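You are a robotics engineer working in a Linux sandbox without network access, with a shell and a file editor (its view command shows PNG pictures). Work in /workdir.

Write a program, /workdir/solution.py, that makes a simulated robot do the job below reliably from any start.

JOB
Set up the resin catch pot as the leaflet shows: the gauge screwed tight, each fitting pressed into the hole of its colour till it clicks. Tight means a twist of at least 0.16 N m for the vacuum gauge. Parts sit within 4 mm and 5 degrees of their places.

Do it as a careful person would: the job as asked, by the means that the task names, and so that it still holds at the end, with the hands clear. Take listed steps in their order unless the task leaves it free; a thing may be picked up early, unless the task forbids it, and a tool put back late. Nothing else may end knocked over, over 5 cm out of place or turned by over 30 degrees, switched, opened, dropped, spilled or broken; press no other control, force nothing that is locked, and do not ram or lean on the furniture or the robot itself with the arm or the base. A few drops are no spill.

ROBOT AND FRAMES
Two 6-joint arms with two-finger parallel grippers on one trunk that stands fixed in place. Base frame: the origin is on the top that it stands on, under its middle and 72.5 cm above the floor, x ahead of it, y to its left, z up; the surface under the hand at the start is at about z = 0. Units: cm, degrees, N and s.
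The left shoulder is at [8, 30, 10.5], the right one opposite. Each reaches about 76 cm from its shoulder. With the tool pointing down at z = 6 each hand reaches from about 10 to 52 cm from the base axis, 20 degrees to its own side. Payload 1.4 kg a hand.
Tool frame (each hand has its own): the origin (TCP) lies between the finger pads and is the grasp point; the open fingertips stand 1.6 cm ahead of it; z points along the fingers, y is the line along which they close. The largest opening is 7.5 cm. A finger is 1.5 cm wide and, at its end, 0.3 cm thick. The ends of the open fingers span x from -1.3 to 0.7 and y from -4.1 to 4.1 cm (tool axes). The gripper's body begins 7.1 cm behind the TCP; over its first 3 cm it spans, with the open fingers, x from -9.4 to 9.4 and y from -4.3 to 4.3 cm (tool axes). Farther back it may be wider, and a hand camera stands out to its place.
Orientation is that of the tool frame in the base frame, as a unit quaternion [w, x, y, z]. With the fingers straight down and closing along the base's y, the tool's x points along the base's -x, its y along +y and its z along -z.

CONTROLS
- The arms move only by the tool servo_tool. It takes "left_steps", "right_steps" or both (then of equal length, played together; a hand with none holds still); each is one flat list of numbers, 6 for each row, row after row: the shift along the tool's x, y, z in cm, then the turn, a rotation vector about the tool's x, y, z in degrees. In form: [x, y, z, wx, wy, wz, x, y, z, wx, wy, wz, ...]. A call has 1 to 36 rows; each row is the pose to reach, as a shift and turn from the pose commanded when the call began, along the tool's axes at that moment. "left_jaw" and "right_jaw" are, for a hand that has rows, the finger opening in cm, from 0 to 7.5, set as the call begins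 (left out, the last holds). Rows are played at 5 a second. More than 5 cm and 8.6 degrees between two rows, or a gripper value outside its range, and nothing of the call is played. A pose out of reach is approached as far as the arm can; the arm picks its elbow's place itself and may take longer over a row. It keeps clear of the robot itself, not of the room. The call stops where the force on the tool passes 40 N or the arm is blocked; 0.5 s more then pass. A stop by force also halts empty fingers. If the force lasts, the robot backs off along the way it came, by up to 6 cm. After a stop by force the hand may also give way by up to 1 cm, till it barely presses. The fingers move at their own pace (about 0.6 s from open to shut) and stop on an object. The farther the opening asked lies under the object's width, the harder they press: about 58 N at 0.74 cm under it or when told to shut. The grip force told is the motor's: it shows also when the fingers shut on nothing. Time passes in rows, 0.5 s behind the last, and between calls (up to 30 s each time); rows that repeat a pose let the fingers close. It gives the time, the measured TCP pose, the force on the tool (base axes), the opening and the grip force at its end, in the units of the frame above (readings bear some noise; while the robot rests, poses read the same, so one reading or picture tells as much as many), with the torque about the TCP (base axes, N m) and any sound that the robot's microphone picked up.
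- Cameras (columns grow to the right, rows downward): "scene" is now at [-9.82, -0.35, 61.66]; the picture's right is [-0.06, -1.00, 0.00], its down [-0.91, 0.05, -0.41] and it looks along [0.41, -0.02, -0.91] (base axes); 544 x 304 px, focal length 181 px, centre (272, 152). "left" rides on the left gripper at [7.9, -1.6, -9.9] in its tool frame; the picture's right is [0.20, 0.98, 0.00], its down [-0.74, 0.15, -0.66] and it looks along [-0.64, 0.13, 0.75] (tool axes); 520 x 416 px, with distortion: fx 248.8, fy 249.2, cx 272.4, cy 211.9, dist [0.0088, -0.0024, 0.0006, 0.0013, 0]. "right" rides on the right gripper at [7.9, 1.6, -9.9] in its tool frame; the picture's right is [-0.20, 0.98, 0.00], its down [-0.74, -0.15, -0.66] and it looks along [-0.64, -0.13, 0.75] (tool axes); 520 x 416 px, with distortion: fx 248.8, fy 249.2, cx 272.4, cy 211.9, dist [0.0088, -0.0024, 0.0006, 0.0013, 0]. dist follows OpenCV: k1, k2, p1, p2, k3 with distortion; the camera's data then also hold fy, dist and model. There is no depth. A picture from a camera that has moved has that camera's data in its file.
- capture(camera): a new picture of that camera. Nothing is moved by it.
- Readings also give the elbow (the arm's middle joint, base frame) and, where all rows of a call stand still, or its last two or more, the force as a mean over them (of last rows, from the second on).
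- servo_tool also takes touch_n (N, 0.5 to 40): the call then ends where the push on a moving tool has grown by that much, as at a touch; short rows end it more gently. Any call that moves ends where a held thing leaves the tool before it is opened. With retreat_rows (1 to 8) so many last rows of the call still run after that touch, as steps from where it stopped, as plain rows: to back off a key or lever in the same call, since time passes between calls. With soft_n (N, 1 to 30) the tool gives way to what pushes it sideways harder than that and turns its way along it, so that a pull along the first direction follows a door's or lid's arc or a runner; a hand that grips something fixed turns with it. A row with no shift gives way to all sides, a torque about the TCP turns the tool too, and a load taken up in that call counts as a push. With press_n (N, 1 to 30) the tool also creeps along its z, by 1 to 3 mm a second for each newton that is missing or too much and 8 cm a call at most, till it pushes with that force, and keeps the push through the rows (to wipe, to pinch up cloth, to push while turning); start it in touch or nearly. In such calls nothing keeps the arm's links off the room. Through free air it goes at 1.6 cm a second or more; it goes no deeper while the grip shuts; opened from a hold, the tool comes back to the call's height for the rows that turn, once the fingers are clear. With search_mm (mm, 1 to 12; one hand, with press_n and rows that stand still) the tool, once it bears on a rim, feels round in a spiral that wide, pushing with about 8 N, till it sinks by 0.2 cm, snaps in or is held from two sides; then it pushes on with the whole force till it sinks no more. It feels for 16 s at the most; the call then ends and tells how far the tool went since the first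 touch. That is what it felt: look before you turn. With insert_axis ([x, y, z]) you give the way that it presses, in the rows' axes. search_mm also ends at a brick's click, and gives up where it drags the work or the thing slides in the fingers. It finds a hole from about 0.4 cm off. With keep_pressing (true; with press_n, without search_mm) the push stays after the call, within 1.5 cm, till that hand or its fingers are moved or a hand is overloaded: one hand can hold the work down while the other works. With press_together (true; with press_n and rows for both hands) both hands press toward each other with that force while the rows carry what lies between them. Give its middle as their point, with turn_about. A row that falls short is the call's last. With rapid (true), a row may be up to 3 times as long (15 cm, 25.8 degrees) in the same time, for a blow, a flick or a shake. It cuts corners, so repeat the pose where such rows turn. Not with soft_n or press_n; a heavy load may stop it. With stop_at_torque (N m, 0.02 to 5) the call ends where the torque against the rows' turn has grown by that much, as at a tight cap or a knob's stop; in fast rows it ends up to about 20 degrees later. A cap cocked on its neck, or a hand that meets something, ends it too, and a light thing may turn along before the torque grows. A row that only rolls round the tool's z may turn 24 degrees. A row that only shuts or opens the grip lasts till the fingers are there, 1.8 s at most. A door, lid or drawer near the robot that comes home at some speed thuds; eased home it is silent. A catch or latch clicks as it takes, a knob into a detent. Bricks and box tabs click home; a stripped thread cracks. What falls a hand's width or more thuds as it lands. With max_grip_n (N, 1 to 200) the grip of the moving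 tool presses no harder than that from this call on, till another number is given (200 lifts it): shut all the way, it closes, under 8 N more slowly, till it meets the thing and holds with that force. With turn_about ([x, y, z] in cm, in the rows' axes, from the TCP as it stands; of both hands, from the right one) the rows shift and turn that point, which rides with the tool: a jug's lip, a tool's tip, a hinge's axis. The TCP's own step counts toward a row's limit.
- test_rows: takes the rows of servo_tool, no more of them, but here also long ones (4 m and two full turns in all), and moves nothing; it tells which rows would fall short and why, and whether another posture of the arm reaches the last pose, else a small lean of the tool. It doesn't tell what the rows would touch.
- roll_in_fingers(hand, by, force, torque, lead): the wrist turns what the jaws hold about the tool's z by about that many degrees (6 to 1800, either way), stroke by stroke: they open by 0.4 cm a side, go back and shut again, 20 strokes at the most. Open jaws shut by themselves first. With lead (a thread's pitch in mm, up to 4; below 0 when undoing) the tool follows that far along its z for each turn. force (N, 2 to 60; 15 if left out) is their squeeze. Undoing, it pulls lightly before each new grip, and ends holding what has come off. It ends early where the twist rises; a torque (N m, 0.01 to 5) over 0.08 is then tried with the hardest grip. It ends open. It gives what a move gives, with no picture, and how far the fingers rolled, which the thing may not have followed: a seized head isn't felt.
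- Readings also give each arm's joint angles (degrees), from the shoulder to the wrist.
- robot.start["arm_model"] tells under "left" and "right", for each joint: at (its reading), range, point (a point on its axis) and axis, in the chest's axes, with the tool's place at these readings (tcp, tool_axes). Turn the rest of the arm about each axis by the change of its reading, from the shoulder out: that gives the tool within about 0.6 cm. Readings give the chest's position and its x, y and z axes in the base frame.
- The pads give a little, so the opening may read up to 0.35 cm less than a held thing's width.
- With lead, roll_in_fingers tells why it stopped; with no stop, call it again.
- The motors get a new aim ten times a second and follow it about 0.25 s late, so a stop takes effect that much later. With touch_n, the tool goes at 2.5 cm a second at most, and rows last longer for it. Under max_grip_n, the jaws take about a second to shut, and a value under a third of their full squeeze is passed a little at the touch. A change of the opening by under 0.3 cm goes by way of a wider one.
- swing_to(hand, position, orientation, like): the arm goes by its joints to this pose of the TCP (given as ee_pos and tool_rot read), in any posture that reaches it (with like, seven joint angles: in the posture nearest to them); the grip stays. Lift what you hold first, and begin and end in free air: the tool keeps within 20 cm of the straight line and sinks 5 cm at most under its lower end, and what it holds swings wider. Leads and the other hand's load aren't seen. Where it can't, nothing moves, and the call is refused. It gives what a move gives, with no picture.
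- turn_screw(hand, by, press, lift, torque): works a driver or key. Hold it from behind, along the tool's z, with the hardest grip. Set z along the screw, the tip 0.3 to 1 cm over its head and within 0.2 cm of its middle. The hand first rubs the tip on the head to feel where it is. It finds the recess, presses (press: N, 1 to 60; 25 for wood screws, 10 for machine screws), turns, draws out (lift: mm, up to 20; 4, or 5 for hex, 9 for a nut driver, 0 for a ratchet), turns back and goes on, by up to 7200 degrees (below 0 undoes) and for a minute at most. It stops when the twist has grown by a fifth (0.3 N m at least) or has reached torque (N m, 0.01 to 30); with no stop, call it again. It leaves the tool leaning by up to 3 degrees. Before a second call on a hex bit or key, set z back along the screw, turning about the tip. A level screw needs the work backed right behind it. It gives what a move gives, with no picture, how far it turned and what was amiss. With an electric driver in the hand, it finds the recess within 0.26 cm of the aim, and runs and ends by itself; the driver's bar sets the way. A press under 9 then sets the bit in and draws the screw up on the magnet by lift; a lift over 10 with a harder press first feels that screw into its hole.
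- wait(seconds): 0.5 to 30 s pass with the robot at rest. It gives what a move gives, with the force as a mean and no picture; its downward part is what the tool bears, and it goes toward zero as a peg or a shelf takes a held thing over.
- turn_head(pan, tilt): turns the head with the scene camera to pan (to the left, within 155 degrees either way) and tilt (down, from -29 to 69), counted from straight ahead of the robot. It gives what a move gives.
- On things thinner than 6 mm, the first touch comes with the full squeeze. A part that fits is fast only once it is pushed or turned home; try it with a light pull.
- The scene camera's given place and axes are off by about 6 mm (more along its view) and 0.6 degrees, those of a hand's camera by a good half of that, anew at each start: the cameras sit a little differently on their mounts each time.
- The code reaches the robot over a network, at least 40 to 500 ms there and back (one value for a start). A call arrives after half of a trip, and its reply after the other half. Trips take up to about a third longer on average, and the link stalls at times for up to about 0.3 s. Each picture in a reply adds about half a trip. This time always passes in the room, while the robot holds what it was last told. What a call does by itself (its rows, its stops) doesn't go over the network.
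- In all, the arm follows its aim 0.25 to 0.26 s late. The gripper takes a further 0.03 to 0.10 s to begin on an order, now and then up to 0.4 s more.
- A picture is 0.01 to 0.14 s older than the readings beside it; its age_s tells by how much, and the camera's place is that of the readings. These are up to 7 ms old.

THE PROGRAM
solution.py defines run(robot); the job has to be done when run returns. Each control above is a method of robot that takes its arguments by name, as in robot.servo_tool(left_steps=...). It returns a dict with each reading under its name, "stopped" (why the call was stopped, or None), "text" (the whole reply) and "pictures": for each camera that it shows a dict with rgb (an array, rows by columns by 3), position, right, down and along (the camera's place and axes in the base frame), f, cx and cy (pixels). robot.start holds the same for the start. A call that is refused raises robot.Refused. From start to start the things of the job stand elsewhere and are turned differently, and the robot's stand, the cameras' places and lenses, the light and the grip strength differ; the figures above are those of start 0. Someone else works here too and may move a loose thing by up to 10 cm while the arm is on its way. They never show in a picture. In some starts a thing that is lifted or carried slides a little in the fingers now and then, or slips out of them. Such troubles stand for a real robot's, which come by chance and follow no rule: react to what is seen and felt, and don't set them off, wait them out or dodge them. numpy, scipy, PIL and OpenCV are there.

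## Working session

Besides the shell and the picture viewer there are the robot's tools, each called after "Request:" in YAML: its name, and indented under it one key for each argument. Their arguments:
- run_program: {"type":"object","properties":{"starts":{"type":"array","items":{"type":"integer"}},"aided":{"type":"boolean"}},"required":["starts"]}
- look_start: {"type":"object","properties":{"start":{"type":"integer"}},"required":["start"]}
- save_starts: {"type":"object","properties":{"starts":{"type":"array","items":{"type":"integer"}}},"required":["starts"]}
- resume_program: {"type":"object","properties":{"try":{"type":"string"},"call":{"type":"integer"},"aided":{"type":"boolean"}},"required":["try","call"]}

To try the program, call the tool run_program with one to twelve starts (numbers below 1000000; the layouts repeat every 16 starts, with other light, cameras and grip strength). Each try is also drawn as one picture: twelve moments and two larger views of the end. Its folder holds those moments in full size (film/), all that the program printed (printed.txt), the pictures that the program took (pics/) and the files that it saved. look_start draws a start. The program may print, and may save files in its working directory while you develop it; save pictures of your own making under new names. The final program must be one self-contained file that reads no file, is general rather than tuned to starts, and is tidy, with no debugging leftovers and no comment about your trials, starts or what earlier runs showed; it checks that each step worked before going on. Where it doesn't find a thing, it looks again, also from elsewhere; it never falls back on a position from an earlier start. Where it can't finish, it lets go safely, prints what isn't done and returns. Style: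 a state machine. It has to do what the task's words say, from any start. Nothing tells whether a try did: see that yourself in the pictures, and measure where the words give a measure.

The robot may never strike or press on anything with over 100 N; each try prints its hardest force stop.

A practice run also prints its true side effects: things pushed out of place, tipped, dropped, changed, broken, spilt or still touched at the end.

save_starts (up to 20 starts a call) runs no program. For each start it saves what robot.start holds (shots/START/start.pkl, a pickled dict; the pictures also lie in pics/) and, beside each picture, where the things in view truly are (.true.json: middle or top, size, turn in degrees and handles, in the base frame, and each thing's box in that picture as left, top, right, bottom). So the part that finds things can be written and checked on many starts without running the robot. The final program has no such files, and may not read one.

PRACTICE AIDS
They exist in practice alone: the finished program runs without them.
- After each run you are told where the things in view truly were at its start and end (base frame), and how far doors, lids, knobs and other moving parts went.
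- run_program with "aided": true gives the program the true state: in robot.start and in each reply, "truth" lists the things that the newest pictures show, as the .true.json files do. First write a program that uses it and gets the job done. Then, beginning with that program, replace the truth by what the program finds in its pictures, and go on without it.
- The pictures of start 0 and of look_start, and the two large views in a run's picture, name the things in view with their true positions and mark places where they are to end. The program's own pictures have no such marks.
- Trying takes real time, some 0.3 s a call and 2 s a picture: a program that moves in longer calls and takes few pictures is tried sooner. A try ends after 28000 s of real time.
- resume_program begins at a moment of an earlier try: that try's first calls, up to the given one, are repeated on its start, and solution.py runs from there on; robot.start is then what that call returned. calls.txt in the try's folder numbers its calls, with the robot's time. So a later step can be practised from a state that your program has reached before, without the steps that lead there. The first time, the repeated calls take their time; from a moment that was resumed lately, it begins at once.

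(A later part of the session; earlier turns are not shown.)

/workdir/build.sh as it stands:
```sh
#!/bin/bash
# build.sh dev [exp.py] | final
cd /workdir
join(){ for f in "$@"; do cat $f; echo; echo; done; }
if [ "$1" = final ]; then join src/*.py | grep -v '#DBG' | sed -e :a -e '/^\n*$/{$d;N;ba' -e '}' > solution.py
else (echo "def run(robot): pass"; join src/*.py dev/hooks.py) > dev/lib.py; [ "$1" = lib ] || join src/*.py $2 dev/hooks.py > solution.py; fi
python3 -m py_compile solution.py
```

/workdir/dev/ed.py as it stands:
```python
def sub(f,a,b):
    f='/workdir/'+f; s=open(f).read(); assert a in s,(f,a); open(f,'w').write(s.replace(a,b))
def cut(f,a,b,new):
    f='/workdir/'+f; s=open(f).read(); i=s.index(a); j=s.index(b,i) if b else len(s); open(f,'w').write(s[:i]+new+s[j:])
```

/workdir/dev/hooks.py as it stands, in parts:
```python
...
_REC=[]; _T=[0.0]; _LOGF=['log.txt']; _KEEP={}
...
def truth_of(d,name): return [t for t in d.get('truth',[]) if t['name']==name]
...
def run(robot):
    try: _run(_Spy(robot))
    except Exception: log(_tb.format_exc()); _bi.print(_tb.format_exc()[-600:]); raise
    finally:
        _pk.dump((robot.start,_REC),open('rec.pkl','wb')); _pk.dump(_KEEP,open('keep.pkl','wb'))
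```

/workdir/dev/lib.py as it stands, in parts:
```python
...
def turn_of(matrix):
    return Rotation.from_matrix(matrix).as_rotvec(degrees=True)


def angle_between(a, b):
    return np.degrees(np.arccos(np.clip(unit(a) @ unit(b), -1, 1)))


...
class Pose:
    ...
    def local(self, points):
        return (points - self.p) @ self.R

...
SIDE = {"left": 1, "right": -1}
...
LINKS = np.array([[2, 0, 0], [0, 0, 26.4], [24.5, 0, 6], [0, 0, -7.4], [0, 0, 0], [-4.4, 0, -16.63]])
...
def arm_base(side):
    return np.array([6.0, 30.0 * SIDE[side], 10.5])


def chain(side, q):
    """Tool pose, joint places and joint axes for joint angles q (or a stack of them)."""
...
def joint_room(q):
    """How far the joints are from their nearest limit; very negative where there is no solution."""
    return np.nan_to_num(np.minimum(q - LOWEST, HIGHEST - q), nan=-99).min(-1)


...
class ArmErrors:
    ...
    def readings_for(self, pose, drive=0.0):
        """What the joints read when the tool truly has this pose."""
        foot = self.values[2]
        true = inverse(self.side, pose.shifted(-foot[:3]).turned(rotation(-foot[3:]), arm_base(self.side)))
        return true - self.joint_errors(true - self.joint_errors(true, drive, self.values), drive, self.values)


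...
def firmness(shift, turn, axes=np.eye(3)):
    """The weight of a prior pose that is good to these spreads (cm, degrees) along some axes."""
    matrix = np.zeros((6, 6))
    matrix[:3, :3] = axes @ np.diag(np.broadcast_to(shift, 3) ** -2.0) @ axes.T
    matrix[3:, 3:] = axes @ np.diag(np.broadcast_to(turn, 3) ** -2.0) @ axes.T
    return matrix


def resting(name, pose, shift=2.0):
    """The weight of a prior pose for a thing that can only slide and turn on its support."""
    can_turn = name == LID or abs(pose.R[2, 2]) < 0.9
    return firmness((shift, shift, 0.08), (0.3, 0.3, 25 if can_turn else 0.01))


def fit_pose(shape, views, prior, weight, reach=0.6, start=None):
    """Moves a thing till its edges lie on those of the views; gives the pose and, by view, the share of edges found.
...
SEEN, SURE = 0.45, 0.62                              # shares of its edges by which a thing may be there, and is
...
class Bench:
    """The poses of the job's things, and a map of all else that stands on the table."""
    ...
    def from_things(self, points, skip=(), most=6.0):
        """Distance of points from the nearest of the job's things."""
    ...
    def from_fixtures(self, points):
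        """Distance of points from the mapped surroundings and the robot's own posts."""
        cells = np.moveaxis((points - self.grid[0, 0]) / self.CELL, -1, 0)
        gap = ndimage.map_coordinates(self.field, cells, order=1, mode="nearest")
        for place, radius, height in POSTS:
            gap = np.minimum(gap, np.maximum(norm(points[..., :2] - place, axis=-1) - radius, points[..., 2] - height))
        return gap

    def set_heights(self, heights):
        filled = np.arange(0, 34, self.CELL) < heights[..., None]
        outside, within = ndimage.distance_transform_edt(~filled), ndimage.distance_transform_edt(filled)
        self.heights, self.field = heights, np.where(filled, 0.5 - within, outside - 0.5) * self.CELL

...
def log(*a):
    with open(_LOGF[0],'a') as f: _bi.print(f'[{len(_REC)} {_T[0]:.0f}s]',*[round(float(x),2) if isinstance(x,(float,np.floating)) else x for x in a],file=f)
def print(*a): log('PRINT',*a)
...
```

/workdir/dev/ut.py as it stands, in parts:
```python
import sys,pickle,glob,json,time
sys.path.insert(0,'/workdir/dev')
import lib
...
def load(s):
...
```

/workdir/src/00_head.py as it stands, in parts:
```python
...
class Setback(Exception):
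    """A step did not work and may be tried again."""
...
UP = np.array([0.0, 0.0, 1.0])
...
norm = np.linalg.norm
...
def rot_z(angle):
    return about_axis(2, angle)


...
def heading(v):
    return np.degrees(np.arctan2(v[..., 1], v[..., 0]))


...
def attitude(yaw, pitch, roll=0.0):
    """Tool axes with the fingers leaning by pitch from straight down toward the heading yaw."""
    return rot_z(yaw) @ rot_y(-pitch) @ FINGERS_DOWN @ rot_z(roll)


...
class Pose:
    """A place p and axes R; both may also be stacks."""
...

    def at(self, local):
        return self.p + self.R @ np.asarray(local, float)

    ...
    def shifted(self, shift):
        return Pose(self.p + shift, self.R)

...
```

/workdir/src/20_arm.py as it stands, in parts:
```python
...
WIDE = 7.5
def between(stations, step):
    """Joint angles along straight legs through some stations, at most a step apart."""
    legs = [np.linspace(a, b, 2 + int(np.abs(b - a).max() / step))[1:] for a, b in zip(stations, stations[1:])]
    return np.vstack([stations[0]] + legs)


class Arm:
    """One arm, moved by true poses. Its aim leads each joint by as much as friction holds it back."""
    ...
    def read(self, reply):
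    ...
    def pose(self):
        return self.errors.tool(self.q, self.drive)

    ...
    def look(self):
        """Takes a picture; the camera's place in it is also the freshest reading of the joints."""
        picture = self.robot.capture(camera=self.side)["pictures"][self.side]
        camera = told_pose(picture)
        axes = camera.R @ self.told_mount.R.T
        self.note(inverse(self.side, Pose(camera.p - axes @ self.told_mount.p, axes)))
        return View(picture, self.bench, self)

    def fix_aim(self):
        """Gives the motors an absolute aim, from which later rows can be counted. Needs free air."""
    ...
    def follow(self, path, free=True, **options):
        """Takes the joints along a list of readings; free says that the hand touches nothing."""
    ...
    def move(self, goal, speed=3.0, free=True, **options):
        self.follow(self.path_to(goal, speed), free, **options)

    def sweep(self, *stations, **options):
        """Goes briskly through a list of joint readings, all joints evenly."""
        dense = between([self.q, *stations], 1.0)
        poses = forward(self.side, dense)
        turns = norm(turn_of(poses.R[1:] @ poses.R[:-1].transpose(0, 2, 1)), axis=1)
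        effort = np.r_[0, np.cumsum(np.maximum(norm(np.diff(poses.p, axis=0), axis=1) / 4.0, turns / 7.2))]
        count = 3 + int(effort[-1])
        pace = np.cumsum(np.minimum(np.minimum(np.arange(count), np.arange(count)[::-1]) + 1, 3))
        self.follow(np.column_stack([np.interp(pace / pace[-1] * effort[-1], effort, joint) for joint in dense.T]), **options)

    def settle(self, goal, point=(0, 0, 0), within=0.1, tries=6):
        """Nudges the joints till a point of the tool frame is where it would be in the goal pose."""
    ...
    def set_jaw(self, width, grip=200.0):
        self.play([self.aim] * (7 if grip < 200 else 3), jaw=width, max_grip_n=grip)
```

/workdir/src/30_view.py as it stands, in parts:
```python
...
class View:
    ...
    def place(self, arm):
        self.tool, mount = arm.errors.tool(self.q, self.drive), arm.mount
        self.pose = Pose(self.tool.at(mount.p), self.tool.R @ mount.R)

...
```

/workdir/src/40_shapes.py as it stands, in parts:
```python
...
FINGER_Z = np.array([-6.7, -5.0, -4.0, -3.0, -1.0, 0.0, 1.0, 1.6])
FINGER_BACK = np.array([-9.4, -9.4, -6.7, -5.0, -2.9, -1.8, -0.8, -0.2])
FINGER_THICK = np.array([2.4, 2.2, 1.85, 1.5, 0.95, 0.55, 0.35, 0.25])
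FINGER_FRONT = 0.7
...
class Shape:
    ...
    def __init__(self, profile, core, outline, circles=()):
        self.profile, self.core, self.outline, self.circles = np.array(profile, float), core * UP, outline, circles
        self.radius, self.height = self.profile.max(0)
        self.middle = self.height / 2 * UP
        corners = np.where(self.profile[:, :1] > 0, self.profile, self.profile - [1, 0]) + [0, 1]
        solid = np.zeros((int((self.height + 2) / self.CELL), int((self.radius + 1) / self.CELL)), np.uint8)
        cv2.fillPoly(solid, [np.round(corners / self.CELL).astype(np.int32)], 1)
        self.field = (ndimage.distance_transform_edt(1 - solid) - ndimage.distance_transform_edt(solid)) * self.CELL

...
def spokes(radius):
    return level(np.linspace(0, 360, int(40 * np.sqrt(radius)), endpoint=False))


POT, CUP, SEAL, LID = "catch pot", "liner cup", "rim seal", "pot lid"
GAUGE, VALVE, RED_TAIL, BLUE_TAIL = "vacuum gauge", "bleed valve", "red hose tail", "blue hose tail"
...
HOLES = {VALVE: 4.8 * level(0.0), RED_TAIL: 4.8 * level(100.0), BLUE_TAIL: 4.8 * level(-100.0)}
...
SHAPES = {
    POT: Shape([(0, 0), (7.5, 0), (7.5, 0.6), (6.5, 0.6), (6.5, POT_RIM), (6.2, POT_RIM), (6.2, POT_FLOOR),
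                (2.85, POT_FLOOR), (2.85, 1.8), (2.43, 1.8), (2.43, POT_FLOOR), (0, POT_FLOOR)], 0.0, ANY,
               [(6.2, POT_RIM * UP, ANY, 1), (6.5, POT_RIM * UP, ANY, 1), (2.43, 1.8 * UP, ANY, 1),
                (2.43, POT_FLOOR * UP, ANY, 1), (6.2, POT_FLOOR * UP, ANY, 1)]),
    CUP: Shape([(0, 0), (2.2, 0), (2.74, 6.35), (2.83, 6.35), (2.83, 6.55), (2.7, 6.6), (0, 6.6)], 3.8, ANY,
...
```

```bash
cd /workdir && cat > src/60_plan.py <<'EOF'
# ---------------------------------------------------------------- keeping clear

def hand_spheres(side, width):
    """Spheres (x, y, z in the tool frame, radius) that fill the fingers, their rails, the motor and the camera."""
    spheres = []
    for z in (1.47, 1.0, 0.5, 0.0, -0.6, -1.3, -2.2, -3.2, -4.6, -6.0):
        radius = np.interp(z, FINGER_Z, FINGER_THICK) / 2
        back, front = np.interp(z + radius / 2, FINGER_Z, FINGER_BACK) + 0.8 * radius, FINGER_FRONT - radius
        for x in np.linspace(back, front, 2 + int((front - back) / (0.6 + 2 * radius))):
            spheres += [(x, sign * (width / 2 + radius), z, radius) for sign in (-1, 1)]
    rail = max(2.8, width / 2 + 0.9)
    spheres += [(x, y, -7.1, 1.9) for x in (-7.6, -4.4, -1.1) for y in np.linspace(-rail, rail, 4)]
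    spheres += [(-4.4, 0, z, 3.4) for z in (-11, -14, -17)]
    spheres += [(x, -0.2 * SIDE[side] * x, z, radius) for x, z, radius in ((0.5, -12, 1.4), (3, -12, 1.4), (5.5, -11.8, 1.5), (8.6, -10.8, 2.0))]
    return np.array(spheres)


def clearances(arm, q, width, skip=(), load=None):
    """For a stack of joint readings, how far each sphere of the hand, the wrist, the forearm and a load is from all else."""
    tool = arm.errors.tool(q, 0.0)
    _, places, axes = chain(arm.side, q + arm.errors.values[0])
    spheres = hand_spheres(arm.side, width)
    if load:
        hull = load.pose.p + SHAPES[load.name].hull @ load.pose.R.T
        spheres = np.vstack([spheres, np.column_stack([hull, np.zeros(len(hull))])])
    links = ([places[:, 4] + out * axes[:, 4] for out in (4, 7)] + [places[:, 3] + 4 * axes[:, 4]]
             + [places[:, 3] + share * (places[:, 2] - places[:, 3]) for share in (0, 0.2, 0.4)])
    centres = np.concatenate([tool.p[:, None] + spheres[:, :3] @ tool.R.transpose(0, 2, 1), np.stack(links, 1)], 1)
    gap = np.minimum(arm.bench.from_things(centres, skip, 8.0), arm.bench.from_fixtures(centres))
    return np.minimum(gap, centres[..., 2]) - np.r_[spheres[:, 3], [3.6] * len(links)]


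def route(arm, goal, width):
    """Joint readings through which an arm gets to a goal, as short a way as leaves it room."""
    def room(path):
        return clearances(arm, path, width, [arm.load.name] if arm.load else [], arm.load).min(1)

    start, random = arm.q, np.random.default_rng(0)
    ends = room(np.array([start, goal])) - 0.3
    rise = np.array([0, -0.6, -0.6, 0, 0, 0])
    ways = [[]] + [[start + first * rise, goal + second * rise] for first in (0, 6, 12, 20, 30) for second in (0, 6, 12, 20, 30)]
    for spread in np.linspace(4, 40, 120):
        ways.append([start + share * (goal - start) + spread * (rise + random.normal(0, 0.6, 6)) for share in np.sort(random.random(2))])
    ways = [np.array([start, *way, goal]) for way in ways if all(joint_room(q) > 0 for q in way)]
    best = None
    for way in sorted(ways, key=lambda way: norm(np.diff(way, axis=0), axis=1).sum()):
        path = between(way, 2.0)
        tool, places, _ = chain(arm.side, path)
        wanted = np.minimum(ends[0] + 0.3 * norm(tool.p - tool.p[0], axis=1), ends[1] + 0.3 * norm(tool.p - tool.p[-1], axis=1))
        spare = min((room(path) - np.minimum(wanted, 3.0)).min(), norm((places[:, 4] - arm.base)[:, :2], axis=1).min() - 9.5)
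        if best is None or spare > best[0]:
            best = spare, way
        if spare >= 0:
            break
    log("route", arm.side, best[0], len(best[1]), ends)  #DBG
    if best[0] < -1.5:
        raise Setback(f"the {arm.side} arm has no clear way")
    return best[1][1:]


# ---------------------------------------------------------------- choosing how to take a thing

@dataclass
class Handling:
    """How a thing is held and put in its place."""
    height: float           # of the hold, on the thing's axis
    width: float            # of the thing at that height
    opening: float
    force: float
    depth: float            # by which it sinks into its place
    aside: tuple = (0.0,)   # where its axis may lie along the line on which the fingers close
    laid: tuple = ()        # its tilt when it is let go lying, and when it has come to rest


HANDLING = {
    CUP: Handling(5.4, 5.4, WIDE, 8.0, 8.0, laid=(88, 84.3)),
    SEAL: Handling(1.05, 1.14, 3.2, 20.0, 0.8, aside=(-6.55, 6.55)),
    LID: Handling(2.75, 2.6, 4.8, 200.0, 0.7),
    GAUGE: Handling(3.85, 4.38, 6.6, 30.0, 0.4, laid=(102, 60)),
    VALVE: Handling(2.8, 2.22, 4.4, 30.0, 0.8, laid=(102, 90)),
    RED_TAIL: Handling(3.4, 1.03, 3.8, 30.0, 0.8, laid=(90, 90)),
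    BLUE_TAIL: Handling(3.4, 1.03, 3.8, 30.0, 0.8, laid=(90, 90)),
}
BITES = {0.0: (0.0, 0, 0.3), 0.3: (0.0, 0, 0.85), 0.8: (0.2, 0, 1.25)}      # cost: point of the tool frame at the hold
SPINS = Pose(np.zeros((24, 3)), rot_z(np.arange(24) * 15.0))
EASY_LEAN = 15.0            # puts the wrist straight above the hold
RELAY_COST = 4.0


@dataclass
class Transfer:
    """One carry: the tool's pose in the thing's frame, and where the thing is put."""
    arm: Arm
    grasp: Pose
    goal: Pose
    final: bool
    cost: float


def grasps(name):
    """All ways to hold a thing but for the spin round its axis: tool poses in its frame, their leans and their costs."""
    handling = HANDLING[name]
    leans, costs, asides = np.array(list(itertools.product(np.arange(-180, 180, 2.5), BITES, handling.aside))).T
    bites = np.array([BITES[cost] for cost in costs]) + np.outer(asides, [0, 1, 0])
    return Pose(handling.height * UP, attitude(0.0, leans)) @ Pose(-bites, np.eye(3)), leans, costs


def hover_height(name, pose, tool):
    """How far above its hold the fingers are well clear of a thing."""
    return (pose.p + SHAPES[name].hull @ pose.R.T)[:, 2].max() + 4.0 - tool.p[..., 2]


def awkwardness(arm, name, pose, holds, width, rise=None):
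    """For holds (rows) and spins (columns), how hard it is to come down on a thing so; infinite where it can't be done."""
    tools = pose @ SPINS[None] @ holds[:, None]
    cost = np.full(tools.p.shape[:2], np.inf)
    able = (tools.R[..., 2, 2] < -0.45) & (np.abs(tools.R[..., 2, 1]) < 0.3)
    able[able] = joint_room(inverse(arm.side, tools[able])) > -3
    if not able.any():
        return cost
    low = tools[able]
    high = low.shifted(np.outer(hover_height(name, pose, low) if rise is None else rise, UP))
    q, q_high = arm.errors.readings_for(low), arm.errors.readings_for(high)
    joints = np.minimum(joint_room(q), joint_room(q_high))
    good = (joints > 3) & (norm((low.at(LINKS[5]) - arm.base)[:, :2], axis=1) > 11) & (np.minimum(q, q_high)[:, 2] > -60)
    able[able] = good
    if not able.any():
        return cost
    q, q_high, joints = q[good], q_high[good], joints[good]
    gaps = np.minimum(clearances(arm, q, width, [name]), clearances(arm, (q + q_high) / 2, width, [name]))
    tips = np.count_nonzero(hand_spheres(arm.side, width)[:, 2] > -1)
    near, far = gaps[:, :tips].min(1), gaps[:, tips:].min(1)
    cost[able] = np.where((near > 0.15) & (far > 0.3),
                          0.1 / np.maximum(near, 0.1) + 1.5 / np.clip(far, 0.1, 3) + 4 / joints
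                          + (q[:, 5] / 130) ** 2 + 3 * np.abs(low.R[good, 2, 1]) + np.maximum(-35 - q[:, 2], 0) / 15, np.inf)
    return cost


def relay_spots(bench, name, count=3):
    """The freest places of the table that both arms reach."""
    grid = bench.grid[::2, ::2].reshape(-1, 3)
    room = np.minimum(bench.from_things(grid + 0.5 * UP, [name], 14.0), bench.from_fixtures(grid))
    reach = np.max([norm((grid - arm_base(side))[:, :2], axis=1) for side in SIDE], 0)
    worth = np.where(room > SHAPES[name].radius + 1.5, room - np.maximum(reach - 44, 0) - np.maximum(20 - grid[:, 0], 0), -np.inf)
    for _ in range(count):
        if worth.max() > -np.inf:
            spot = grid[worth.argmax()]
            worth[norm(grid - spot, axis=1) < 7] = -np.inf
            yield spot


def plan_transfer(bench, arms, name, home):
    """The next carry of a thing: straight to its place, or to a spot where it can be taken up in a better way."""
    shape, handling = SHAPES[name], HANDLING[name]
    holds, leans, hold_costs = grasps(name)

    def tables(pose, width=handling.opening, rise=None):
        return np.array([awkwardness(arm, name, pose, holds, width, rise) for arm in arms])

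    def carry(take, put):
        return take + (put if name == LID else put.min(2, keepdims=True)) + hold_costs[:, None]

    here = tables(bench.things[name])
    there = tables(home, handling.width + 0.9, handling.depth + 2.5) + (((leans - EASY_LEAN) / 12) ** 2)[:, None]
    choices = [(carry(here, there), home)]
    for spot in relay_spots(bench, name):
        if min(costs.min() for costs, _ in choices) < 8:
            break
        for yaw in (0.0, 90.0, 180.0, 270.0) if name == LID else (0.0,):
            stood = shape.rest(spot, 0.0, yaw)
            standing = tables(stood)
            onward = RELAY_COST + carry(standing, there).min()
            choices.append((carry(here, standing) + onward, stood))
        if handling.laid and choices[-1][0].min() > 30:
            for yaw in np.arange(0.0, 360, 30):
                laid, lying = shape.rest(spot, handling.laid[0], yaw), tables(shape.rest(spot, handling.laid[1], yaw))
                rest = min(carry(lying, there).min(), carry(lying, standing).min() + onward)
                choices.append((carry(here, tables(laid)) + RELAY_COST + rest, laid))
    costs, goal = min(choices, key=lambda choice: choice[0].min())
    if np.isinf(costs.min()):
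        raise Setback(f"there is no way to take the {name}")
    side, hold, spin = np.unravel_index(costs.argmin(), costs.shape)
    log("plan", name, arms[side].side, "lean", leans[hold], "bite", hold_costs[hold], "cost", costs.min(), "home" if goal is home else (goal.p.round(), goal.R[:, 2]))  #DBG
    return Transfer(arms[side], SPINS[spin] @ holds[hold], goal, goal is home, costs.min())
EOF
python3 - <<'EOF'
import sys; sys.path.insert(0,'/workdir/dev')
from ed import *
sub('src/00_head.py','''    def at(self, local):''','''    def __matmul__(self, other):
        return Pose(self.p + (self.R @ other.p[..., None])[..., 0], self.R @ other.R)

    @property
    def inverse(self):
        return Pose(-self.p @ self.R, self.R.T)

    def at(self, local):''')
sub('src/40_shapes.py','''        self.middle = self.height / 2 * UP
''','''        self.middle = self.height / 2 * UP
        self.hull = np.vstack([radius * spokes(radius)[::5] + height * UP for radius, height in self.profile])
''')
EOF
./build.sh lib
cat > dev/pl.py <<'EOF'
from ut import *
LG=[]; lib.log=lambda *a:LG.append(a)
def homes(b):
    pot=b.things[POT]; lid=Pose(pot.p+8.3*UP,pot.R)
    H={CUP:pot.shifted(.65*UP),SEAL:pot.shifted(7.65*UP),LID:lid,GAUGE:lid.shifted(2.85*UP)}
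    for n in HOLES: H[n]=Pose(lid.at(HOLES[n]+.95*UP),lid.R)
    return H
for s in map(int,sys.argv[1:]):
    arms,V,P,T=load(s); b=pickle.load(open(f'/workdir/cache/b{s}.pkl','rb'))
    for v in V+arms: v.bench=b
    b.things[POT].R=rot_z(T[POT][0]['yaw']+90.); line=''; t=time.time()
    for n,h in homes(b).items():
        if n not in b.things: line+=' %s MISSING|'%n; continue
        line+=n.split()[-1][:3]
        for k in range(4):
            try: tr=plan_transfer(b,arms,n,h)
            except Setback: line+=' NOWAY'; break
            line+=' %s%d/%.1f(%.0f)'%(tr.arm.side[0],LG[-1][4],LG[-1][6],tr.cost)
            b.things[n]=tr.goal
            if tr.final: break
            if tr.goal.R[2,2]<.9: line+='L'; b.things[n]=SHAPES[n].rest(tr.goal.at(SHAPES[n].core)*[1,1,0],HANDLING[n].laid[1],heading(tr.goal.R[:,2]))
        line+='|'
    print(s,line,'%.0fs'%(time.time()-t))
EOF
cd dev; export OMP_NUM_THREADS=1 OPENBLAS_NUM_THREADS=1; (python3 pl.py 0 1 2 3 5 7 & python3 pl.py 9 10 12 13 14 15; wait) 2>&1 | tail -30
```

```text
9 cup l20/0.0(2)|sea l15/0.8(2)|lid l17/0.0(2)|gau NOWAY|val l15/0.0(2)|tai l20/0.0(2)|tai r27/0.0(3)| 8s
10 cup l20/0.0(2)|sea l15/0.8(2)|lid l25/0.0(2)| vacuum gauge MISSING|val l22/0.0(2)|tai r35/0.0(5)|tai l15/0.0(1)| 3s
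Traceback (most recent call last):
  File "/workdir/dev/pl.py", line 11, in <module>
    b.things[POT].R=rot_z(T[POT][0]['yaw']+90.); line=''; t=time.time()
    ~~~~~~~~^^^^^
KeyError: 'catch pot'
0 cup l20/0.0(2)|sea l15/0.3(2)|lid l17/0.0(1)|gau r30/0.0(3)|val r37/0.0(7) l15/0.0(2)|tai l42/0.3(8)|tai l22/0.0(5)| 4s
1 cup l20/0.0(2)|sea l15/0.8(2)|lid l22/0.0(2)|gau r40/0.0(6)|val l27/0.0(5)|tai r35/0.0(8) l17/0.0(3)|tai r37/0.3(7)| 4s
2 cup l20/0.0(2)|sea l15/0.8(3)|lid r17/0.0(1)|gau r20/0.0(2)|val r22/0.0(3)|tai r90/0.8(19)L l-45/0.8(12) l25/0.3(4)|tai r27/0.3(5)| 10s
3 cup l20/0.0(2)|sea l15/0.8(2)|lid l20/0.0(2)| vacuum gauge MISSING|val r22/0.0(7) l15/0.0(2)|tai l17/0.0(2)|tai l15/0.0(3)| 3s
5 cup l20/0.0(2)|sea l17/0.8(3)|lid r22/0.0(7) l17/0.0(2)|gau r32/0.0(4)|val r30/0.8(5)|tai r30/0.3(5)|tai l20/0.8(5)| 4s
7 cup l20/0.0(2)|sea l15/0.8(2)|lid l17/0.0(2)|gau r40/0.0(6)|val l22/0.0(4)|tai l10/0.0(4)|tai r30/0.3(4)| 3s
```

```bash
cd /workdir && python3 - <<'EOF'
import sys; sys.path.insert(0,'/workdir/dev')
from ed import *
sub('src/20_arm.py','''        self.follow(np.column_stack([np.interp(pace / pace[-1] * effort[-1], effort, joint) for joint in dense.T]), **options)
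''','''        reached = np.r_[pace, pace[-1]] / pace[-1] * effort[-1]
        self.lag_doubt[:, 0, 0] += (np.abs(dense[-1] - dense[0]).max() / 100) ** 2
        self.follow(np.column_stack([np.interp(reached, effort, joint) for joint in dense.T]), False, **options)

    def travel(self, goal, jaw=None):
        """Goes round all that is known to stand in the way, to a pose or to joint readings."""
        q = self.errors.readings_for(goal) if isinstance(goal, Pose) else goal
        if joint_room(q) < 0:
            raise Setback(f"the {self.side} arm cannot reach that far")
        self.sweep(*route(self, q, self.width if jaw is None else max(jaw, self.width)), jaw=jaw)
''')
EOF
cat > src/65_skills.py <<'EOF'
# ---------------------------------------------------------------- taking and putting

class Lost(Setback):
    """A thing is not where it was."""

    def __init__(self, name):
        super().__init__(f"the {name} is not where it was")
        self.name = name


@dataclass
class Load:
    """A held thing and its pose in the tool frame."""
    name: str
    pose: Pose


def sight(bench, name, views, reach=0.8):
    """Brings the pose of a resting thing up to date."""
    known = bench.things[name]
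    pose, shares = fit_pose(SHAPES[name], views, known, resting(name, known), reach)
    log("sight", name, pose.p - known.p, turn_of(pose.R @ known.R.T), shares, truly(name, pose))  #DBG
    if not shares[0] > SEEN:
        raise Lost(name)
    bench.things[name] = pose
    return pose


def check_load(arm, view, loose=1.0):
    """Finds how the held thing sits between the fingers."""
    name, tool = arm.load.name, view.tool
    if abs(arm.width - HANDLING[name].width + 0.15) > 0.55:
        arm.load = None
        raise Lost(name)
    weight = firmness((0.2 * loose, 0.05, 0.2 * loose), (1.5, 5 * loose, 3), tool.R)
    pose, shares = fit_pose(SHAPES[name], [view], tool @ arm.load.pose, weight, 0.6)
    log("in hand", name, tool.local(pose.p) - arm.load.pose.p, turn_of(tool.R.T @ pose.R @ arm.load.pose.R.T), shares, arm.width, truly(name, pose))  #DBG
    arm.load.pose, arm.bench.things[name] = tool.inverse @ pose, pose


def pick(arm, name, grasp):
    bench, handling = arm.bench, HANDLING[name]
    rise = hover_height(name, bench.things[name], bench.things[name] @ grasp) * UP
    arm.travel((bench.things[name] @ grasp).shifted(rise), handling.opening)
    views = [arm.look()]
    goal = sight(bench, name, views) @ grasp
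    arm.move(goal.shifted(rise - 2 * UP), 1.0)
    arm.move(goal, 1.0)
    views.insert(0, arm.look())
    goal = sight(bench, name, views, 0.4) @ grasp
    arm.settle(goal, within=0.15, tries=4)
    arm.set_jaw(0.0, handling.force)
    tool = arm.pose
    log("grip", arm.width, arm.squeeze, goal.local(tool.p))  #DBG
    arm.load = Load(name, (tool.inverse @ bench.things[name]).shifted(-tool.local(goal.p) * [0, 1, 0]))
    arm.move(tool.shifted(3 * UP), 1.0)
    check_load(arm, arm.look())
EOF
cat >> dev/hooks.py <<'EOF'
_FR=[1,0]
def true_now(name,near=None):
    "newest truth of a thing: centre in my frame, tilt, yaw"
    for n,k,d in _REC[::-1]:
        L=[] if isinstance(d,str) else truth_of(d,'hose tail' if 'tail' in name else name)
        if L:
            C=[(lambda z:np.array([z.real,z.imag,t['centre'][2]]))(_FR[0]*(t['centre'][0]+1j*t['centre'][1])+_FR[1]) for t in L]
            i=0 if near is None else int(np.argmin([norm(c-near) for c in C]))
            return C[i],L[i]['tilt'],L[i]['yaw']+np.degrees(np.angle(_FR[0]))
def truly(name,pose):
    m=pose.at(SHAPES[name].middle); t=true_now(name,m)
    return '' if t is None else '| true-mine %s tilt %d/%.0f'%(t[0]-m,t[1],angle_between(pose.R[:,2],UP))
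def cached(robot):
    "arms and bench of this start without the survey"
    import sys,os; sys.path.insert(0,'/workdir/dev'); s=os.getcwd().split('start')[-1].split('_')[0]
    A,V,P,T,fr=_pk.load(open(f'/workdir/cache/{s}.pkl','rb')); B=_pk.load(open(f'/workdir/cache/b{s}.pkl','rb')); _FR[:]=fr
    b=Bench(); b.balance=B.balance; b.set_heights(B.heights); b.things={n:Pose(p.p,p.R) for n,p in B.things.items()}
    if 'left' not in robot.start['pictures'] or 'right' not in robot.start['pictures']:
        st=_pk.load(open(f'/workdir/shots/{s}/start.pkl','rb')); now=robot.start; robot.start=st
        arms=[Arm(robot,sd,b) for sd in SIDE]; d=robot.wait(seconds=.5)
        for a in arms: a.read(d); a.aim=a.q.copy()
    else: arms=[Arm(robot,sd,b) for sd in SIDE]
    for a,c in zip(arms,A): a.errors.values=c.errors.values
    return arms,b
EOF
cat > dev/e3.py <<'EOF'
PARKED = np.array([-37, -4, -3, -18, 0, 0])
def bring(arm,name,home,support,gap):
    h=HANDLING[name]; b=arm.bench
    hold=arm.load.pose.inverse
    if name==LID: spin=SPINS[0]
    else: spin=SPINS[awkwardness(arm,name,home(),hold[None],h.width+.9,h.depth+2.5)[0].argmin()]
    goal=lambda up:(home()@spin@arm.load.pose.inverse).shifted(up*UP)
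    arm.travel(goal(h.depth+2.5))
    v=arm.look(); check_load(arm,v); sight(b,support,[v])
    arm.move(goal(h.depth+gap),0.7)
    v2=arm.look(); check_load(arm,v2,.3); sight(b,support,[v2,v],.4)
    arm.settle(goal(h.depth+gap),arm.load.pose.p)
    return goal
def rel(name,sup,b):
    t=true_now(name,b.things[name].p); u=true_now(sup); log('TRUE',name,t[0]-u[0]*[1,1,0]-SHAPES[name].middle,t[1],round(t[2]),sup,u[0],u[1],round(u[2]))
def run(robot):
    arms,b=cached(robot)
    for a in arms:
        a.sweep(np.array([0,-5,3,-23,0,0.]),jaw=0.3); a.fix_aim()
    arms[1].sweep(PARKED*arms[1].mirror)
    for name,z in ((CUP,.65),(SEAL,7.65),(LID,8.3)):
        home=lambda:b.things[POT].shifted(z*UP)
        tr=plan_transfer(b,arms,name,home()); arm=tr.arm; h=HANDLING[name]
        pick(arm,name,tr.grasp)
        goal=bring(arm,name,home,SEAL if name==LID else POT,.6)
        if name==CUP:
            arm.move(goal(1.8),1.); arm.settle(goal(1.6),arm.load.pose.p)
        arm.move(goal(-.4),.4,False)
        log('down',(arm.pose@arm.load.pose).p-home().p); check_load(arm,arm.look()); rel(name,POT,b)
        arm.move(arm.pose,.4,False)
        arm.set_jaw(h.width+1.2); arm.load=None; b.things[name]=home()
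        arm.move(arm.pose.shifted(5*UP),1.); v=arm.look(); rel(name,POT,b)
        try: sight(b,name,[v])
        except Lost: pass
EOF
./build.sh dev dev/e3.py
```

```text
(no output)
```

Request:
run_program:
  starts: [0,1]
  aided: true

```text
start 0: the program crashed; ended at 108 s after 69 calls; force stops 0; side effects: cp lid is still touched; picture: runs/010_start0/film.png
truly, at the start (base frame, cm): catch pot middle [25.8, 16.4, 4.3], turned -88.0 degrees; liner cup middle [40.8, 11.1, 3.3], turned -144.0 degrees; rim seal middle [19.7, -2.7, 0.7], turned 24.0 degrees; pot lid middle [40.5, -2.1, 1.7], turned -88.0 degrees; vacuum gauge middle [34.7, -28.4, 2.4], turned -71.0 degrees; hose tail middle [47.7, -17.2, 2.3], turned -96.0 degrees; hose tail middle [13.3, -20.9, 2.3], turned -79.0 degrees; bleed valve middle [55.1, -21.6, 1.8], turned 9.0 degrees; fittings block middle [31.8, -17.5, 0.9], turned -90.0 degrees; balsa core block middle [31.8, -44.5, 1.0], turned -93.0 degrees; leaflet middle [59.5, 13.0, 13.3], turned -90.0 degrees; foam core block middle [20.8, -54.0, 1.0], turned -95.0 degrees; plywood hard point middle [9.8, -44.5, 1.0], turned -94.0 degrees; cover nut middle [22.8, 60.0, 1.2], turned -90.0 degrees; light cover middle [36.8, 66.0, 1.0], turned -90.0 degrees; plywood hard point middle [9.8, -54.0, 1.0], turned -86.0 degrees
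truly, at the end (base frame, cm): catch pot middle [25.8, 16.4, 4.3], turned -88.0 degrees; liner cup middle [25.8, 16.3, 4.6], turned -151.0 degrees; rim seal middle [25.8, 16.4, 8.3], turned 37.0 degrees; pot lid middle [25.4, 16.6, 10.5], turned -90.0 degrees; vacuum gauge middle [34.7, -28.4, 2.4], turned -71.0 degrees; hose tail middle [47.7, -17.2, 2.3], turned -96.0 degrees; hose tail middle [13.3, -20.9, 2.3], turned -79.0 degrees; bleed valve middle [55.1, -21.6, 1.8], turned 9.0 degrees; balsa core block middle [31.8, -44.5, 1.0], turned -93.0 degrees; balsa core block middle [31.8, -54.0, 1.0], turned -87.0 degrees; foam core block middle [20.8, -44.5, 1.0], turned -85.0 degrees; foam core block middle [20.8, -54.0, 1.0], turned -95.0 degrees; plywood hard point middle [9.8, -44.5, 1.0], turned -94.0 degrees; plywood hard point middle [9.8, -54.0, 1.0], turned -86.0 degrees; leaflet middle [59.5, 13.0, 13.3], turned -90.0 degrees; fittings block middle [31.8, -17.5, 0.9], turned -90.0 degrees
Traceback (most recent call last):
  File "solution.py", line 1405, in run
    try: _run(_Spy(robot))
         ~~~~^^^^^^^^^^^^^
  File "solution.py", line 1372, in run
    goal=bring(arm,name,home,SEAL if name==LID else POT,.6)
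  File "solution.py", line 1358, in bring
    v2=arm.look(); check_load(arm,v2,.3); sight(b,support,[v2,v],.4)
                                          ~~~~~^^^^^^^^^^^^^^^^^^^^^
  File "solution.py", line 1312, in sight
    raise Lost(name)
<run_path>.Lost: the rim seal is not where it was

Traceback (most recent call last):
  File "solution.py", line 1405, in run
    try: _run(_Spy(robot))
         ~~~~^^^^^^^^^^^^^
  File "solution.py", line 1372, in run
    goal=bring(arm,name,home,SEAL if name==LID else POT,.6)
  File "solution.py", line 1358, in bring
    v2=arm.look(); check_load(arm,v2,.3); sight(b,support,[v2,v],.4)
                                          ~~~~~^^^^^^^^^^^^^^^^^^^^^
  File "solution.py", line 1312, in sight
    raise Lost(name)
<run_path>.Lost: the rim seal is not where it was

start 1: the program crashed; ended at 103 s after 67 calls; force stops 0; side effects: cp lid is still touched; picture: runs/010_start1/film.png
truly, at the start (base frame, cm): catch pot middle [39.8, 15.9, 4.3], turned -175.0 degrees; liner cup middle [15.7, 12.5, 3.3], turned -42.0 degrees; rim seal middle [16.1, -7.1, 0.7], turned 133.0 degrees; pot lid middle [45.4, -1.5, 1.7], turned -90.0 degrees; vacuum gauge middle [51.2, -30.9, 2.4], turned -155.0 degrees; hose tail middle [50.4, -14.6, 2.3], turned 155.0 degrees; hose tail middle [55.7, -22.4, 2.3], turned -44.0 degrees; bleed valve middle [17.5, -24.5, 1.8], turned -166.0 degrees; fittings block middle [36.8, -22.5, 0.9], turned -90.0 degrees; balsa core block middle [36.8, -49.5, 1.0], turned -93.0 degrees; foam core block middle [25.8, -49.5, 1.0], turned -85.0 degrees; leaflet middle [64.5, 8.0, 13.3], turned -90.0 degrees; balsa core block middle [36.8, -59.0, 1.0], turned -87.0 degrees; light cover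 middle [41.8, 61.0, 1.0], turned -90.0 degrees; plywood hard point middle [14.8, -49.5, 1.0], turned -94.0 degrees; foam core block middle [25.8, -59.0, 1.0], turned -95.0 degrees
truly, at the end (base frame, cm): catch pot middle [39.8, 15.9, 4.3], turned -175.0 degrees; liner cup middle [39.7, 15.9, 4.6], turned -15.0 degrees; rim seal middle [39.7, 15.8, 8.3], turned -165.0 degrees; pot lid middle [39.4, 16.1, 12.7], turned -88.0 degrees; vacuum gauge middle [51.2, -30.9, 2.4], turned -155.0 degrees; hose tail middle [50.4, -14.6, 2.3], turned 155.0 degrees; hose tail middle [55.7, -22.4, 2.3], turned -44.0 degrees; bleed valve middle [17.5, -24.5, 1.8], turned -166.0 degrees; foam core block middle [25.8, -49.5, 1.0], turned -85.0 degrees; balsa core block middle [36.8, -49.5, 1.0], turned -93.0 degrees; foam core block middle [25.8, -59.0, 1.0], turned -95.0 degrees; balsa core block middle [36.8, -59.0, 1.0], turned -87.0 degrees; leaflet middle [64.5, 8.0, 13.3], turned -90.0 degrees; plywood hard point middle [14.8, -59.0, 1.0], turned -86.0 degrees; fittings block middle [36.8, -22.5, 0.9], turned -90.0 degrees
Traceback (most recent call last):
  File "solution.py", line 1405, in run
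    try: _run(_Spy(robot))
         ~~~~^^^^^^^^^^^^^
  File "solution.py", line 1372, in run
    goal=bring(arm,name,home,SEAL if name==LID else POT,.6)
  File "solution.py", line 1356, in bring
    v=arm.look(); check_load(arm,v); sight(b,support,[v])
                                     ~~~~~^^^^^^^^^^^^^^^
  File "solution.py", line 1312, in sight
    raise Lost(name)
<run_path>.Lost: the rim seal is not where it was

Traceback (most recent call last):
  File "solution.py", line 1405, in run
    try: _run(_Spy(robot))
         ~~~~^^^^^^^^^^^^^
  File "solution.py", line 1372, in run
    goal=bring(arm,name,home,SEAL if name==LID else POT,.6)
  File "solution.py", line 1356, in bring
    v=arm.look(); check_load(arm,v); sight(b,support,[v])
                                     ~~~~~^^^^^^^^^^^^^^^
  File "solution.py", line 1312, in sight
    raise Lost(name)
<run_path>.Lost: the rim seal is not where it was
```

```bash
cd /workdir && sed -i 's/    except Exception: log(_tb.format_exc()); _bi.print(_tb.format_exc()\[-600:\]); raise/    except Exception as e: log("CRASH",_tb.format_exc()); _bi.print("CRASH",repr(e)[:100])/' dev/hooks.py && grep -v -e '^ ' runs/010_start0/log.txt | cut -c1-170; grep -v -e '^ ' -e settle runs/010_start1/log.txt | cut -c1-170
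```

```text
[5 10s] plan liner cup left lean 20.0 bite 0.0 cost 2.07 home
[5 10s] route left 0.12 2 [4.1  2.45]
[7 13s] sight liner cup [-0.21  0.14  0.04] [-0.26 -0.33 -0.  ] [0.89] | true-mine [ 0.13 -0.04 -0.24] tilt 0/1
[10 17s] sight liner cup [-0.    0.04 -0.14] [0.07 0.14 0.  ] [0.93 0.89] | true-mine [ 0.12 -0.08 -0.1 ] tilt 0/0
[10 17s] settle [-0.    0.07 -0.16  0.11 -0.01 -0.31] [ 0.48  0.96  1.23 -1.62 -0.89  0.59]
[11 19s] settle [-0.01 -0.   -0.   -0.   -0.02 -0.1 ] [ 0.32  0.76  1.1  -1.51 -0.83 -0.59]
[12 22s] grip 4.73 7.3 [0.05 0.01 0.14]
[14 24s] in hand liner cup [-0.38 -0.03  0.38] [ 0.77 -0.54  3.19] [0.64] 4.73 | true-mine [-0.19  0.18  0.06] tilt 1/0
[14 24s] route left 0.3 4 [1.93 4.1 ]
[16 27s] in hand liner cup [-0.11  0.05  0.12] [ 0.6  -0.03  1.8 ] [0.68] 4.73 | true-mine [-0.28  0.24  0.16] tilt 1/0
[16 27s] sight catch pot [-0.   -0.03  0.1 ] [-0.12 -0.21  0.  ] [0.82] | true-mine [-0.09 -0.06  0.05] tilt 0/0
[18 30s] in hand liner cup [-0.02  0.03  0.02] [1.36 0.09 1.71] [0.64] 4.73 | true-mine [-0.32  0.33  0.19] tilt 0/1
[18 30s] sight catch pot [-0.04 -0.17  0.02] [-0.21  0.   -0.  ] [0.84 0.82] | true-mine [-0.05  0.09  0.03] tilt 0/1
[18 30s] settle [ 0.04 -0.13 -0.12  0.7  -0.01  2.2 ] [-0.34 -0.7   0.72 -1.38  0.95  0.63]
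[19 32s] settle [-0.04 -0.05  0.43 -0.01 -0.99  0.48] [-0.58  0.28  0.7  -1.31  1.05  0.88]
[20 33s] settle [-0.02 -0.01 -0.31  0.1   0.06  0.09] [-0.36 -1.07 -1.14  1.29  0.74  0.64]
[21 34s] settle [-0.03  0.   -0.01  0.03 -0.11 -0.01] [-0.36  0.58  0.97 -1.38  0.74  0.54]
[22 37s] settle [-0.03  0.03 -0.25 -0.06 -0.09  0.04] [-0.46  0.34  1.26 -1.59  0.94  0.79]
[23 39s] settle [ 0.07 -0.04 -0.05 -0.1  -0.19 -0.06] [-0.48  0.43  1.25 -1.78  0.93  0.68]
[24 41s] down [ 1.02 -0.72  0.22]
[25 41s] in hand liner cup [0.5  0.13 0.08] [ 0.03  9.58 -0.03] [0.98] 4.73 | true-mine [-1.07  0.62  0.64] tilt 11/7
[25 41s] TRUE liner cup [-0.  -0.1  1.3] 11 -151 catch pot [25.73 16.31  4.3 ] 0 -88
[29 47s] TRUE liner cup [-0.  -0.1  1.3] 11 -151 catch pot [25.73 16.31  4.3 ] 0 -88
[29 47s] sight liner cup [-0.03 -0.07  0.51] [ 0.47  0.28 -0.  ] [0.67] | true-mine [-0.04  0.1   0.1 ] tilt 11/0
[29 47s] plan rim seal left lean 15.0 bite 0.3 cost 2.43 home
[29 47s] route left 0.06 4 [2.14 3.37]
[31 52s] sight rim seal [-0.05 -0.08 -0.04] [-0.38 -0.57 -0.  ] [0.93] | true-mine [0.02 0.11 0.06] tilt 0/0
[34 55s] sight rim seal [ 0.16  0.05 -0.05] [-0.01 -0.25  0.  ] [0.95 0.93] | true-mine [-0.14  0.06  0.11] tilt 0/1
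[34 55s] settle [ 0.19  0.12 -0.06  0.08 -0.15 -0.14] [ 0.35  1.22  0.73 -1.36 -0.34  0.3 ]
[35 57s] settle [ 0.16  0.11  0.   -0.07 -0.18 -0.05] [ 0.23  1.01  0.8  -1.42 -0.   -0.56]
[36 58s] settle [ 0.14  0.09  0.02 -0.12 -0.12  0.17] [ 0.46  0.99  0.78 -1.42 -0.01 -0.54]
[37 60s] settle [ 0.14  0.09  0.02 -0.12 -0.15  0.17] [ 0.45  0.98  0.77 -1.42  0.07 -0.53]
[39 65s] grip 1.05 19.9 [-0.08 -0.11  0.04]
[41 67s] in hand rim seal [-0.28  0.05 -0.05] [-0.67  0.08  0.23] [0.92] 1.05 | true-mine [-0.17 -0.   -0.1 ] tilt 1/1
[41 67s] route left 0.04 4 [2.09 2.2 ]
[43 70s] in hand rim seal [ 0.   -0.    0.01] [-0.11  0.23  0.08] [0.93] 1.02 | true-mine [-0.03 -0.07  0.02] tilt 1/1
[43 70s] sight catch pot [-0.02  0.14 -0.21] [ 0.53  0.71 -0.  ] [0.67] | true-mine [-0.08 -0.01  0.25] tilt 0/0
[45 73s] in hand rim seal [ 0.   -0.01 -0.02] [ 0.08  0.14 -0.09] [0.95] 1.02 | true-mine [ 0.   -0.02  0.03] tilt 1/1
[45 73s] sight catch pot [-0.01 -0.05  0.1 ] [-0.4  -0.25  0.  ] [0.79 0.6 ] | true-mine [-0.05  0.01  0.15] tilt 0/0
[45 73s] settle [-0.05 -0.17  0.08 -0.88  0.15 -0.  ] [ 0.7   1.    0.6  -1.46 -0.88 -0.7 ]
[46 75s] settle [-0.1  -0.1  -0.28  0.03  0.66 -0.01] [ 0.09 -0.84  0.71 -1.47 -0.92 -0.29]
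[47 76s] settle [-0.06  0.05  0.05 -0.02  0.08  0.09] [ 0.1   0.84  0.74 -1.4  -0.85 -0.29]
[48 78s] down [-0.04  0.04 -0.09]
[49 78s] in hand rim seal [-0.02  0.01 -0.02] [-0.26 -0.05  0.26] [0.92] 1.02 | true-mine [0.06 0.05 0.08] tilt 0/0
[49 78s] TRUE rim seal [0.   0.   7.63] 0 37 catch pot [25.73 16.31  4.3 ] 0 -88
[53 84s] TRUE rim seal [0.   0.   7.63] 0 37 catch pot [25.73 16.31  4.3 ] 0 -88
[53 84s] sight rim seal [-0.1  -0.03  0.05] [ 0.18 -0.15  0.  ] [0.94] | true-mine [0.05 0.06 0.  ] tilt 0/0
[53 84s] plan pot lid left lean 17.5 bite 0.0 cost 1.52 home
[53 84s] route left 0.3 2 [3.98 2.59]
[55 88s] sight pot lid [ 0.06  0.05 -0.04] [0.09 0.12 0.18] [0.95] | true-mine [-0.   -0.05  0.12] tilt 0/0
[58 92s] sight pot lid [-0.02  0.05 -0.06] [0.1  0.14 0.02] [0.93 0.94] | true-mine [ 0.01 -0.09  0.19] tilt 0/0
[58 92s] settle [ 0.46  0.17 -0.51  0.38 -0.19  0.32] [ 0.67  1.86  1.42 -2.36  0.87 -0.78]
[59 94s] settle [ 0.41  0.2  -0.51  0.39 -0.21  0.35] [ 0.49  2.1  -0.5  -2.84  0.89 -0.69]
[60 96s] settle [ 0.39  0.22 -0.52  0.42 -0.19  0.34] [ 0.57  2.15 -0.47 -2.71  0.85 -0.6 ]
[61 97s] settle [ 0.38  0.22 -0.52  0.41 -0.2   0.33] [ 0.56  2.12 -0.4  -2.75  0.82 -0.59]
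[63 100s] grip 2.48 57.7 [-0.24 -0.11 -0.45]
[65 102s] in hand pot lid [-0.07  0.03  0.03] [ 0.16 -0.03  0.03] [0.92] 2.48 | true-mine [-0.01  0.04 -0.04] tilt 2/2
[65 102s] route left 0.3 4 [1.66 2.14]
[67 106s] in hand pot lid [ 0.  0. -0.] [-0.03 -0.02  0.01] [0.92] 2.48 | true-mine [-0.   -0.04  0.02] tilt 2/2
[67 106s] sight rim seal [ 0.11  0.12 -0.01] [-0.02 -0.02 -0.  ] [0.97] | true-mine [-0.06 -0.06  0.01] tilt 0/0
[69 108s] in hand pot lid [-0.  0.  0.] [-0.04  0.    0.  ] [0.92] 2.48 | true-mine [ 0.04  0.05 -0.04] tilt 2/2
[69 108s] sight rim seal [0. 0. 0.] [0. 0. 0.] [nan nan] | true-mine [-0.06 -0.06  0.01] tilt 0/0
[69 108s] Traceback (most recent call last):
<run_path>.Lost: the rim seal is not where it was

[5 10s] plan liner cup left lean 20.0 bite 0.0 cost 2.17 home
[5 10s] route left 0.11 2 [4.1  2.45]
[7 13s] sight liner cup [-0.1  -0.05 -0.01] [ 0.08  0.06 -0.  ] [0.88] | true-mine [ 0.13 -0.11 -0.2 ] tilt 0/0
[10 17s] sight liner cup [-0.01  0.   -0.08] [ 0.02 -0.1  -0.  ] [0.9  0.86] | true-mine [ 0.15 -0.11 -0.12] tilt 0/0
[11 20s] grip 4.74 6.0 [-0.08 -0.11  0.03]
[13 22s] in hand liner cup [-0.34  0.06  0.32] [2.41 0.31 6.62] [0.67] 4.74 | true-mine [-0.27  0.11  0.09] tilt 2/1
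[13 22s] route left 0.3 4 [2.48 4.1 ]
[15 26s] in hand liner cup [-0.15  0.01  0.18] [1.04 0.05 2.3 ] [0.72] 4.74 | true-mine [-0.5   0.08  0.18] tilt 2/1
[15 26s] sight catch pot [ 0.16 -0.12  0.22] [ 0.57 -1.02  0.  ] [0.86] | true-mine [-0.01 -0.01  0.06] tilt 0/0
[17 28s] in hand liner cup [-0.09  0.04  0.07] [ 1.46 -0.32  3.84] [0.86] 4.74 | true-mine [-0.63  0.11  0.2 ] tilt 1/0
[17 28s] sight catch pot [ 0.02 -0.05  0.02] [-0.05 -0.14 -0.  ] [0.84 0.87] | true-mine [-0.01  0.03  0.04] tilt 0/0
[28 46s] down [ 0.59 -0.23  0.49]
[29 46s] in hand liner cup [ 0.31  0.08 -0.05] [-0.39  3.9   0.65] [0.9] 4.74 | true-mine [-0.9   0.2   0.46] tilt 7/2
[29 46s] TRUE liner cup [-0.4   0.01  1.5 ] 7 -16 catch pot [40.1  14.82  4.3 ] 0 -176
[33 51s] TRUE liner cup [-0.1  0.   1.3] 13 -16 catch pot [40.1  14.82  4.3 ] 0 -176
[33 51s] sight liner cup [-0.05 -0.08  0.55] [ 0.43 -0.28 -0.  ] [0.54] | true-mine [-0.06  0.14  0.06] tilt 13/1
[33 51s] plan rim seal left lean 15.0 bite 0.8 cost 2.5 home
[33 51s] route left 0.3 4 [1.89 3.4 ]
[35 56s] sight rim seal [-0.04  0.   -0.05] [-0.03 -0.49  0.  ] [0.96] | true-mine [ 0.03 -0.07  0.03] tilt 0/0
[38 59s] sight rim seal [-0.02 -0.03 -0.  ] [-0.02 -0.09 -0.  ] [0.92 0.96] | true-mine [ 0.05 -0.04  0.03] tilt 0/0
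[39 63s] grip 1.08 18.1 [0.06 0.01 0.17]
[41 65s] in hand rim seal [-0.31  0.04  0.03] [ 0.38 -0.18 -0.44] [0.98] 1.08 | true-mine [ 0.03 -0.03 -0.09] tilt 2/1
[41 65s] route left 0.04 4 [1.66 2.21]
[43 69s] in hand rim seal [-0.01 -0.    0.  ] [-0.09  0.13  0.14] [0.93] 1.08 | true-mine [0.05 0.06 0.03] tilt 1/1
[43 69s] sight catch pot [-0.13 -0.09 -0.04] [0.19 0.44 0.  ] [0.8] | true-mine [0.08 0.13 0.08] tilt 0/0
[45 71s] in hand rim seal [-0.02  0.    0.01] [ 0.05 -0.13 -0.01] [0.95] 1.08 | true-mine [0.04 0.14 0.02] tilt 0/0
[45 71s] sight catch pot [ 0.02 -0.03  0.03] [-0.05 -0.    0.  ] [0.7  0.72] | true-mine [0.07 0.16 0.04] tilt 0/0
[48 77s] down [ 0.   -0.02 -0.11]
[49 77s] in hand rim seal [-0.01 -0.03  0.01] [ 0.32 -0.21 -0.36] [0.95] 1.08 | true-mine [-0.04  0.09  0.07] tilt 0/0
[49 77s] TRUE rim seal [-0.1  -0.1   7.63] 0 -166 catch pot [40.1  14.82  4.3 ] 0 -176
[53 82s] TRUE rim seal [-0.1  -0.1   7.63] 0 -166 catch pot [40.1  14.82  4.3 ] 0 -176
[53 82s] sight rim seal [-0.05 -0.02 -0.05] [-0.12 -0.08 -0.  ] [0.92] | true-mine [ 0.02  0.06 -0.  ] tilt 0/0
[53 82s] plan pot lid left lean 20.0 bite 0.0 cost 1.68 home
[53 82s] route left 0.3 4 [4.1  2.58]
[55 86s] sight pot lid [ 0.01 -0.11 -0.02] [0.07 0.15 0.02] [0.95] | true-mine [-0.01  0.09  0.05] tilt 0/0
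[58 90s] sight pot lid [-0.06  0.03 -0.07] [0.06 0.23 0.  ] [0.9  0.95] | true-mine [0.05 0.06 0.13] tilt 0/0
[63 97s] grip 2.54 53.1 [-0.31  0.02 -0.39]
[65 99s] in hand pot lid [-0.06  0.03 -0.02] [-0.17  0.01 -0.09] [0.9] 2.54 | true-mine [-0.04  0.12  0.03] tilt 2/2
[65 99s] route left 0.3 4 [1.72 2.27]
[67 102s] in hand pot lid [-0.  0.  0.] [-0.05 -0.05  0.02] [0.92] 2.54 | true-mine [-0.01  0.02  0.07] tilt 1/1
[67 102s] sight rim seal [0. 0. 0.] [0. 0. 0.] [nan] | true-mine [ 0.02  0.06 -0.  ] tilt 0/0
[67 102s] Traceback (most recent call last):
<run_path>.Lost: the rim seal is not where it was
```

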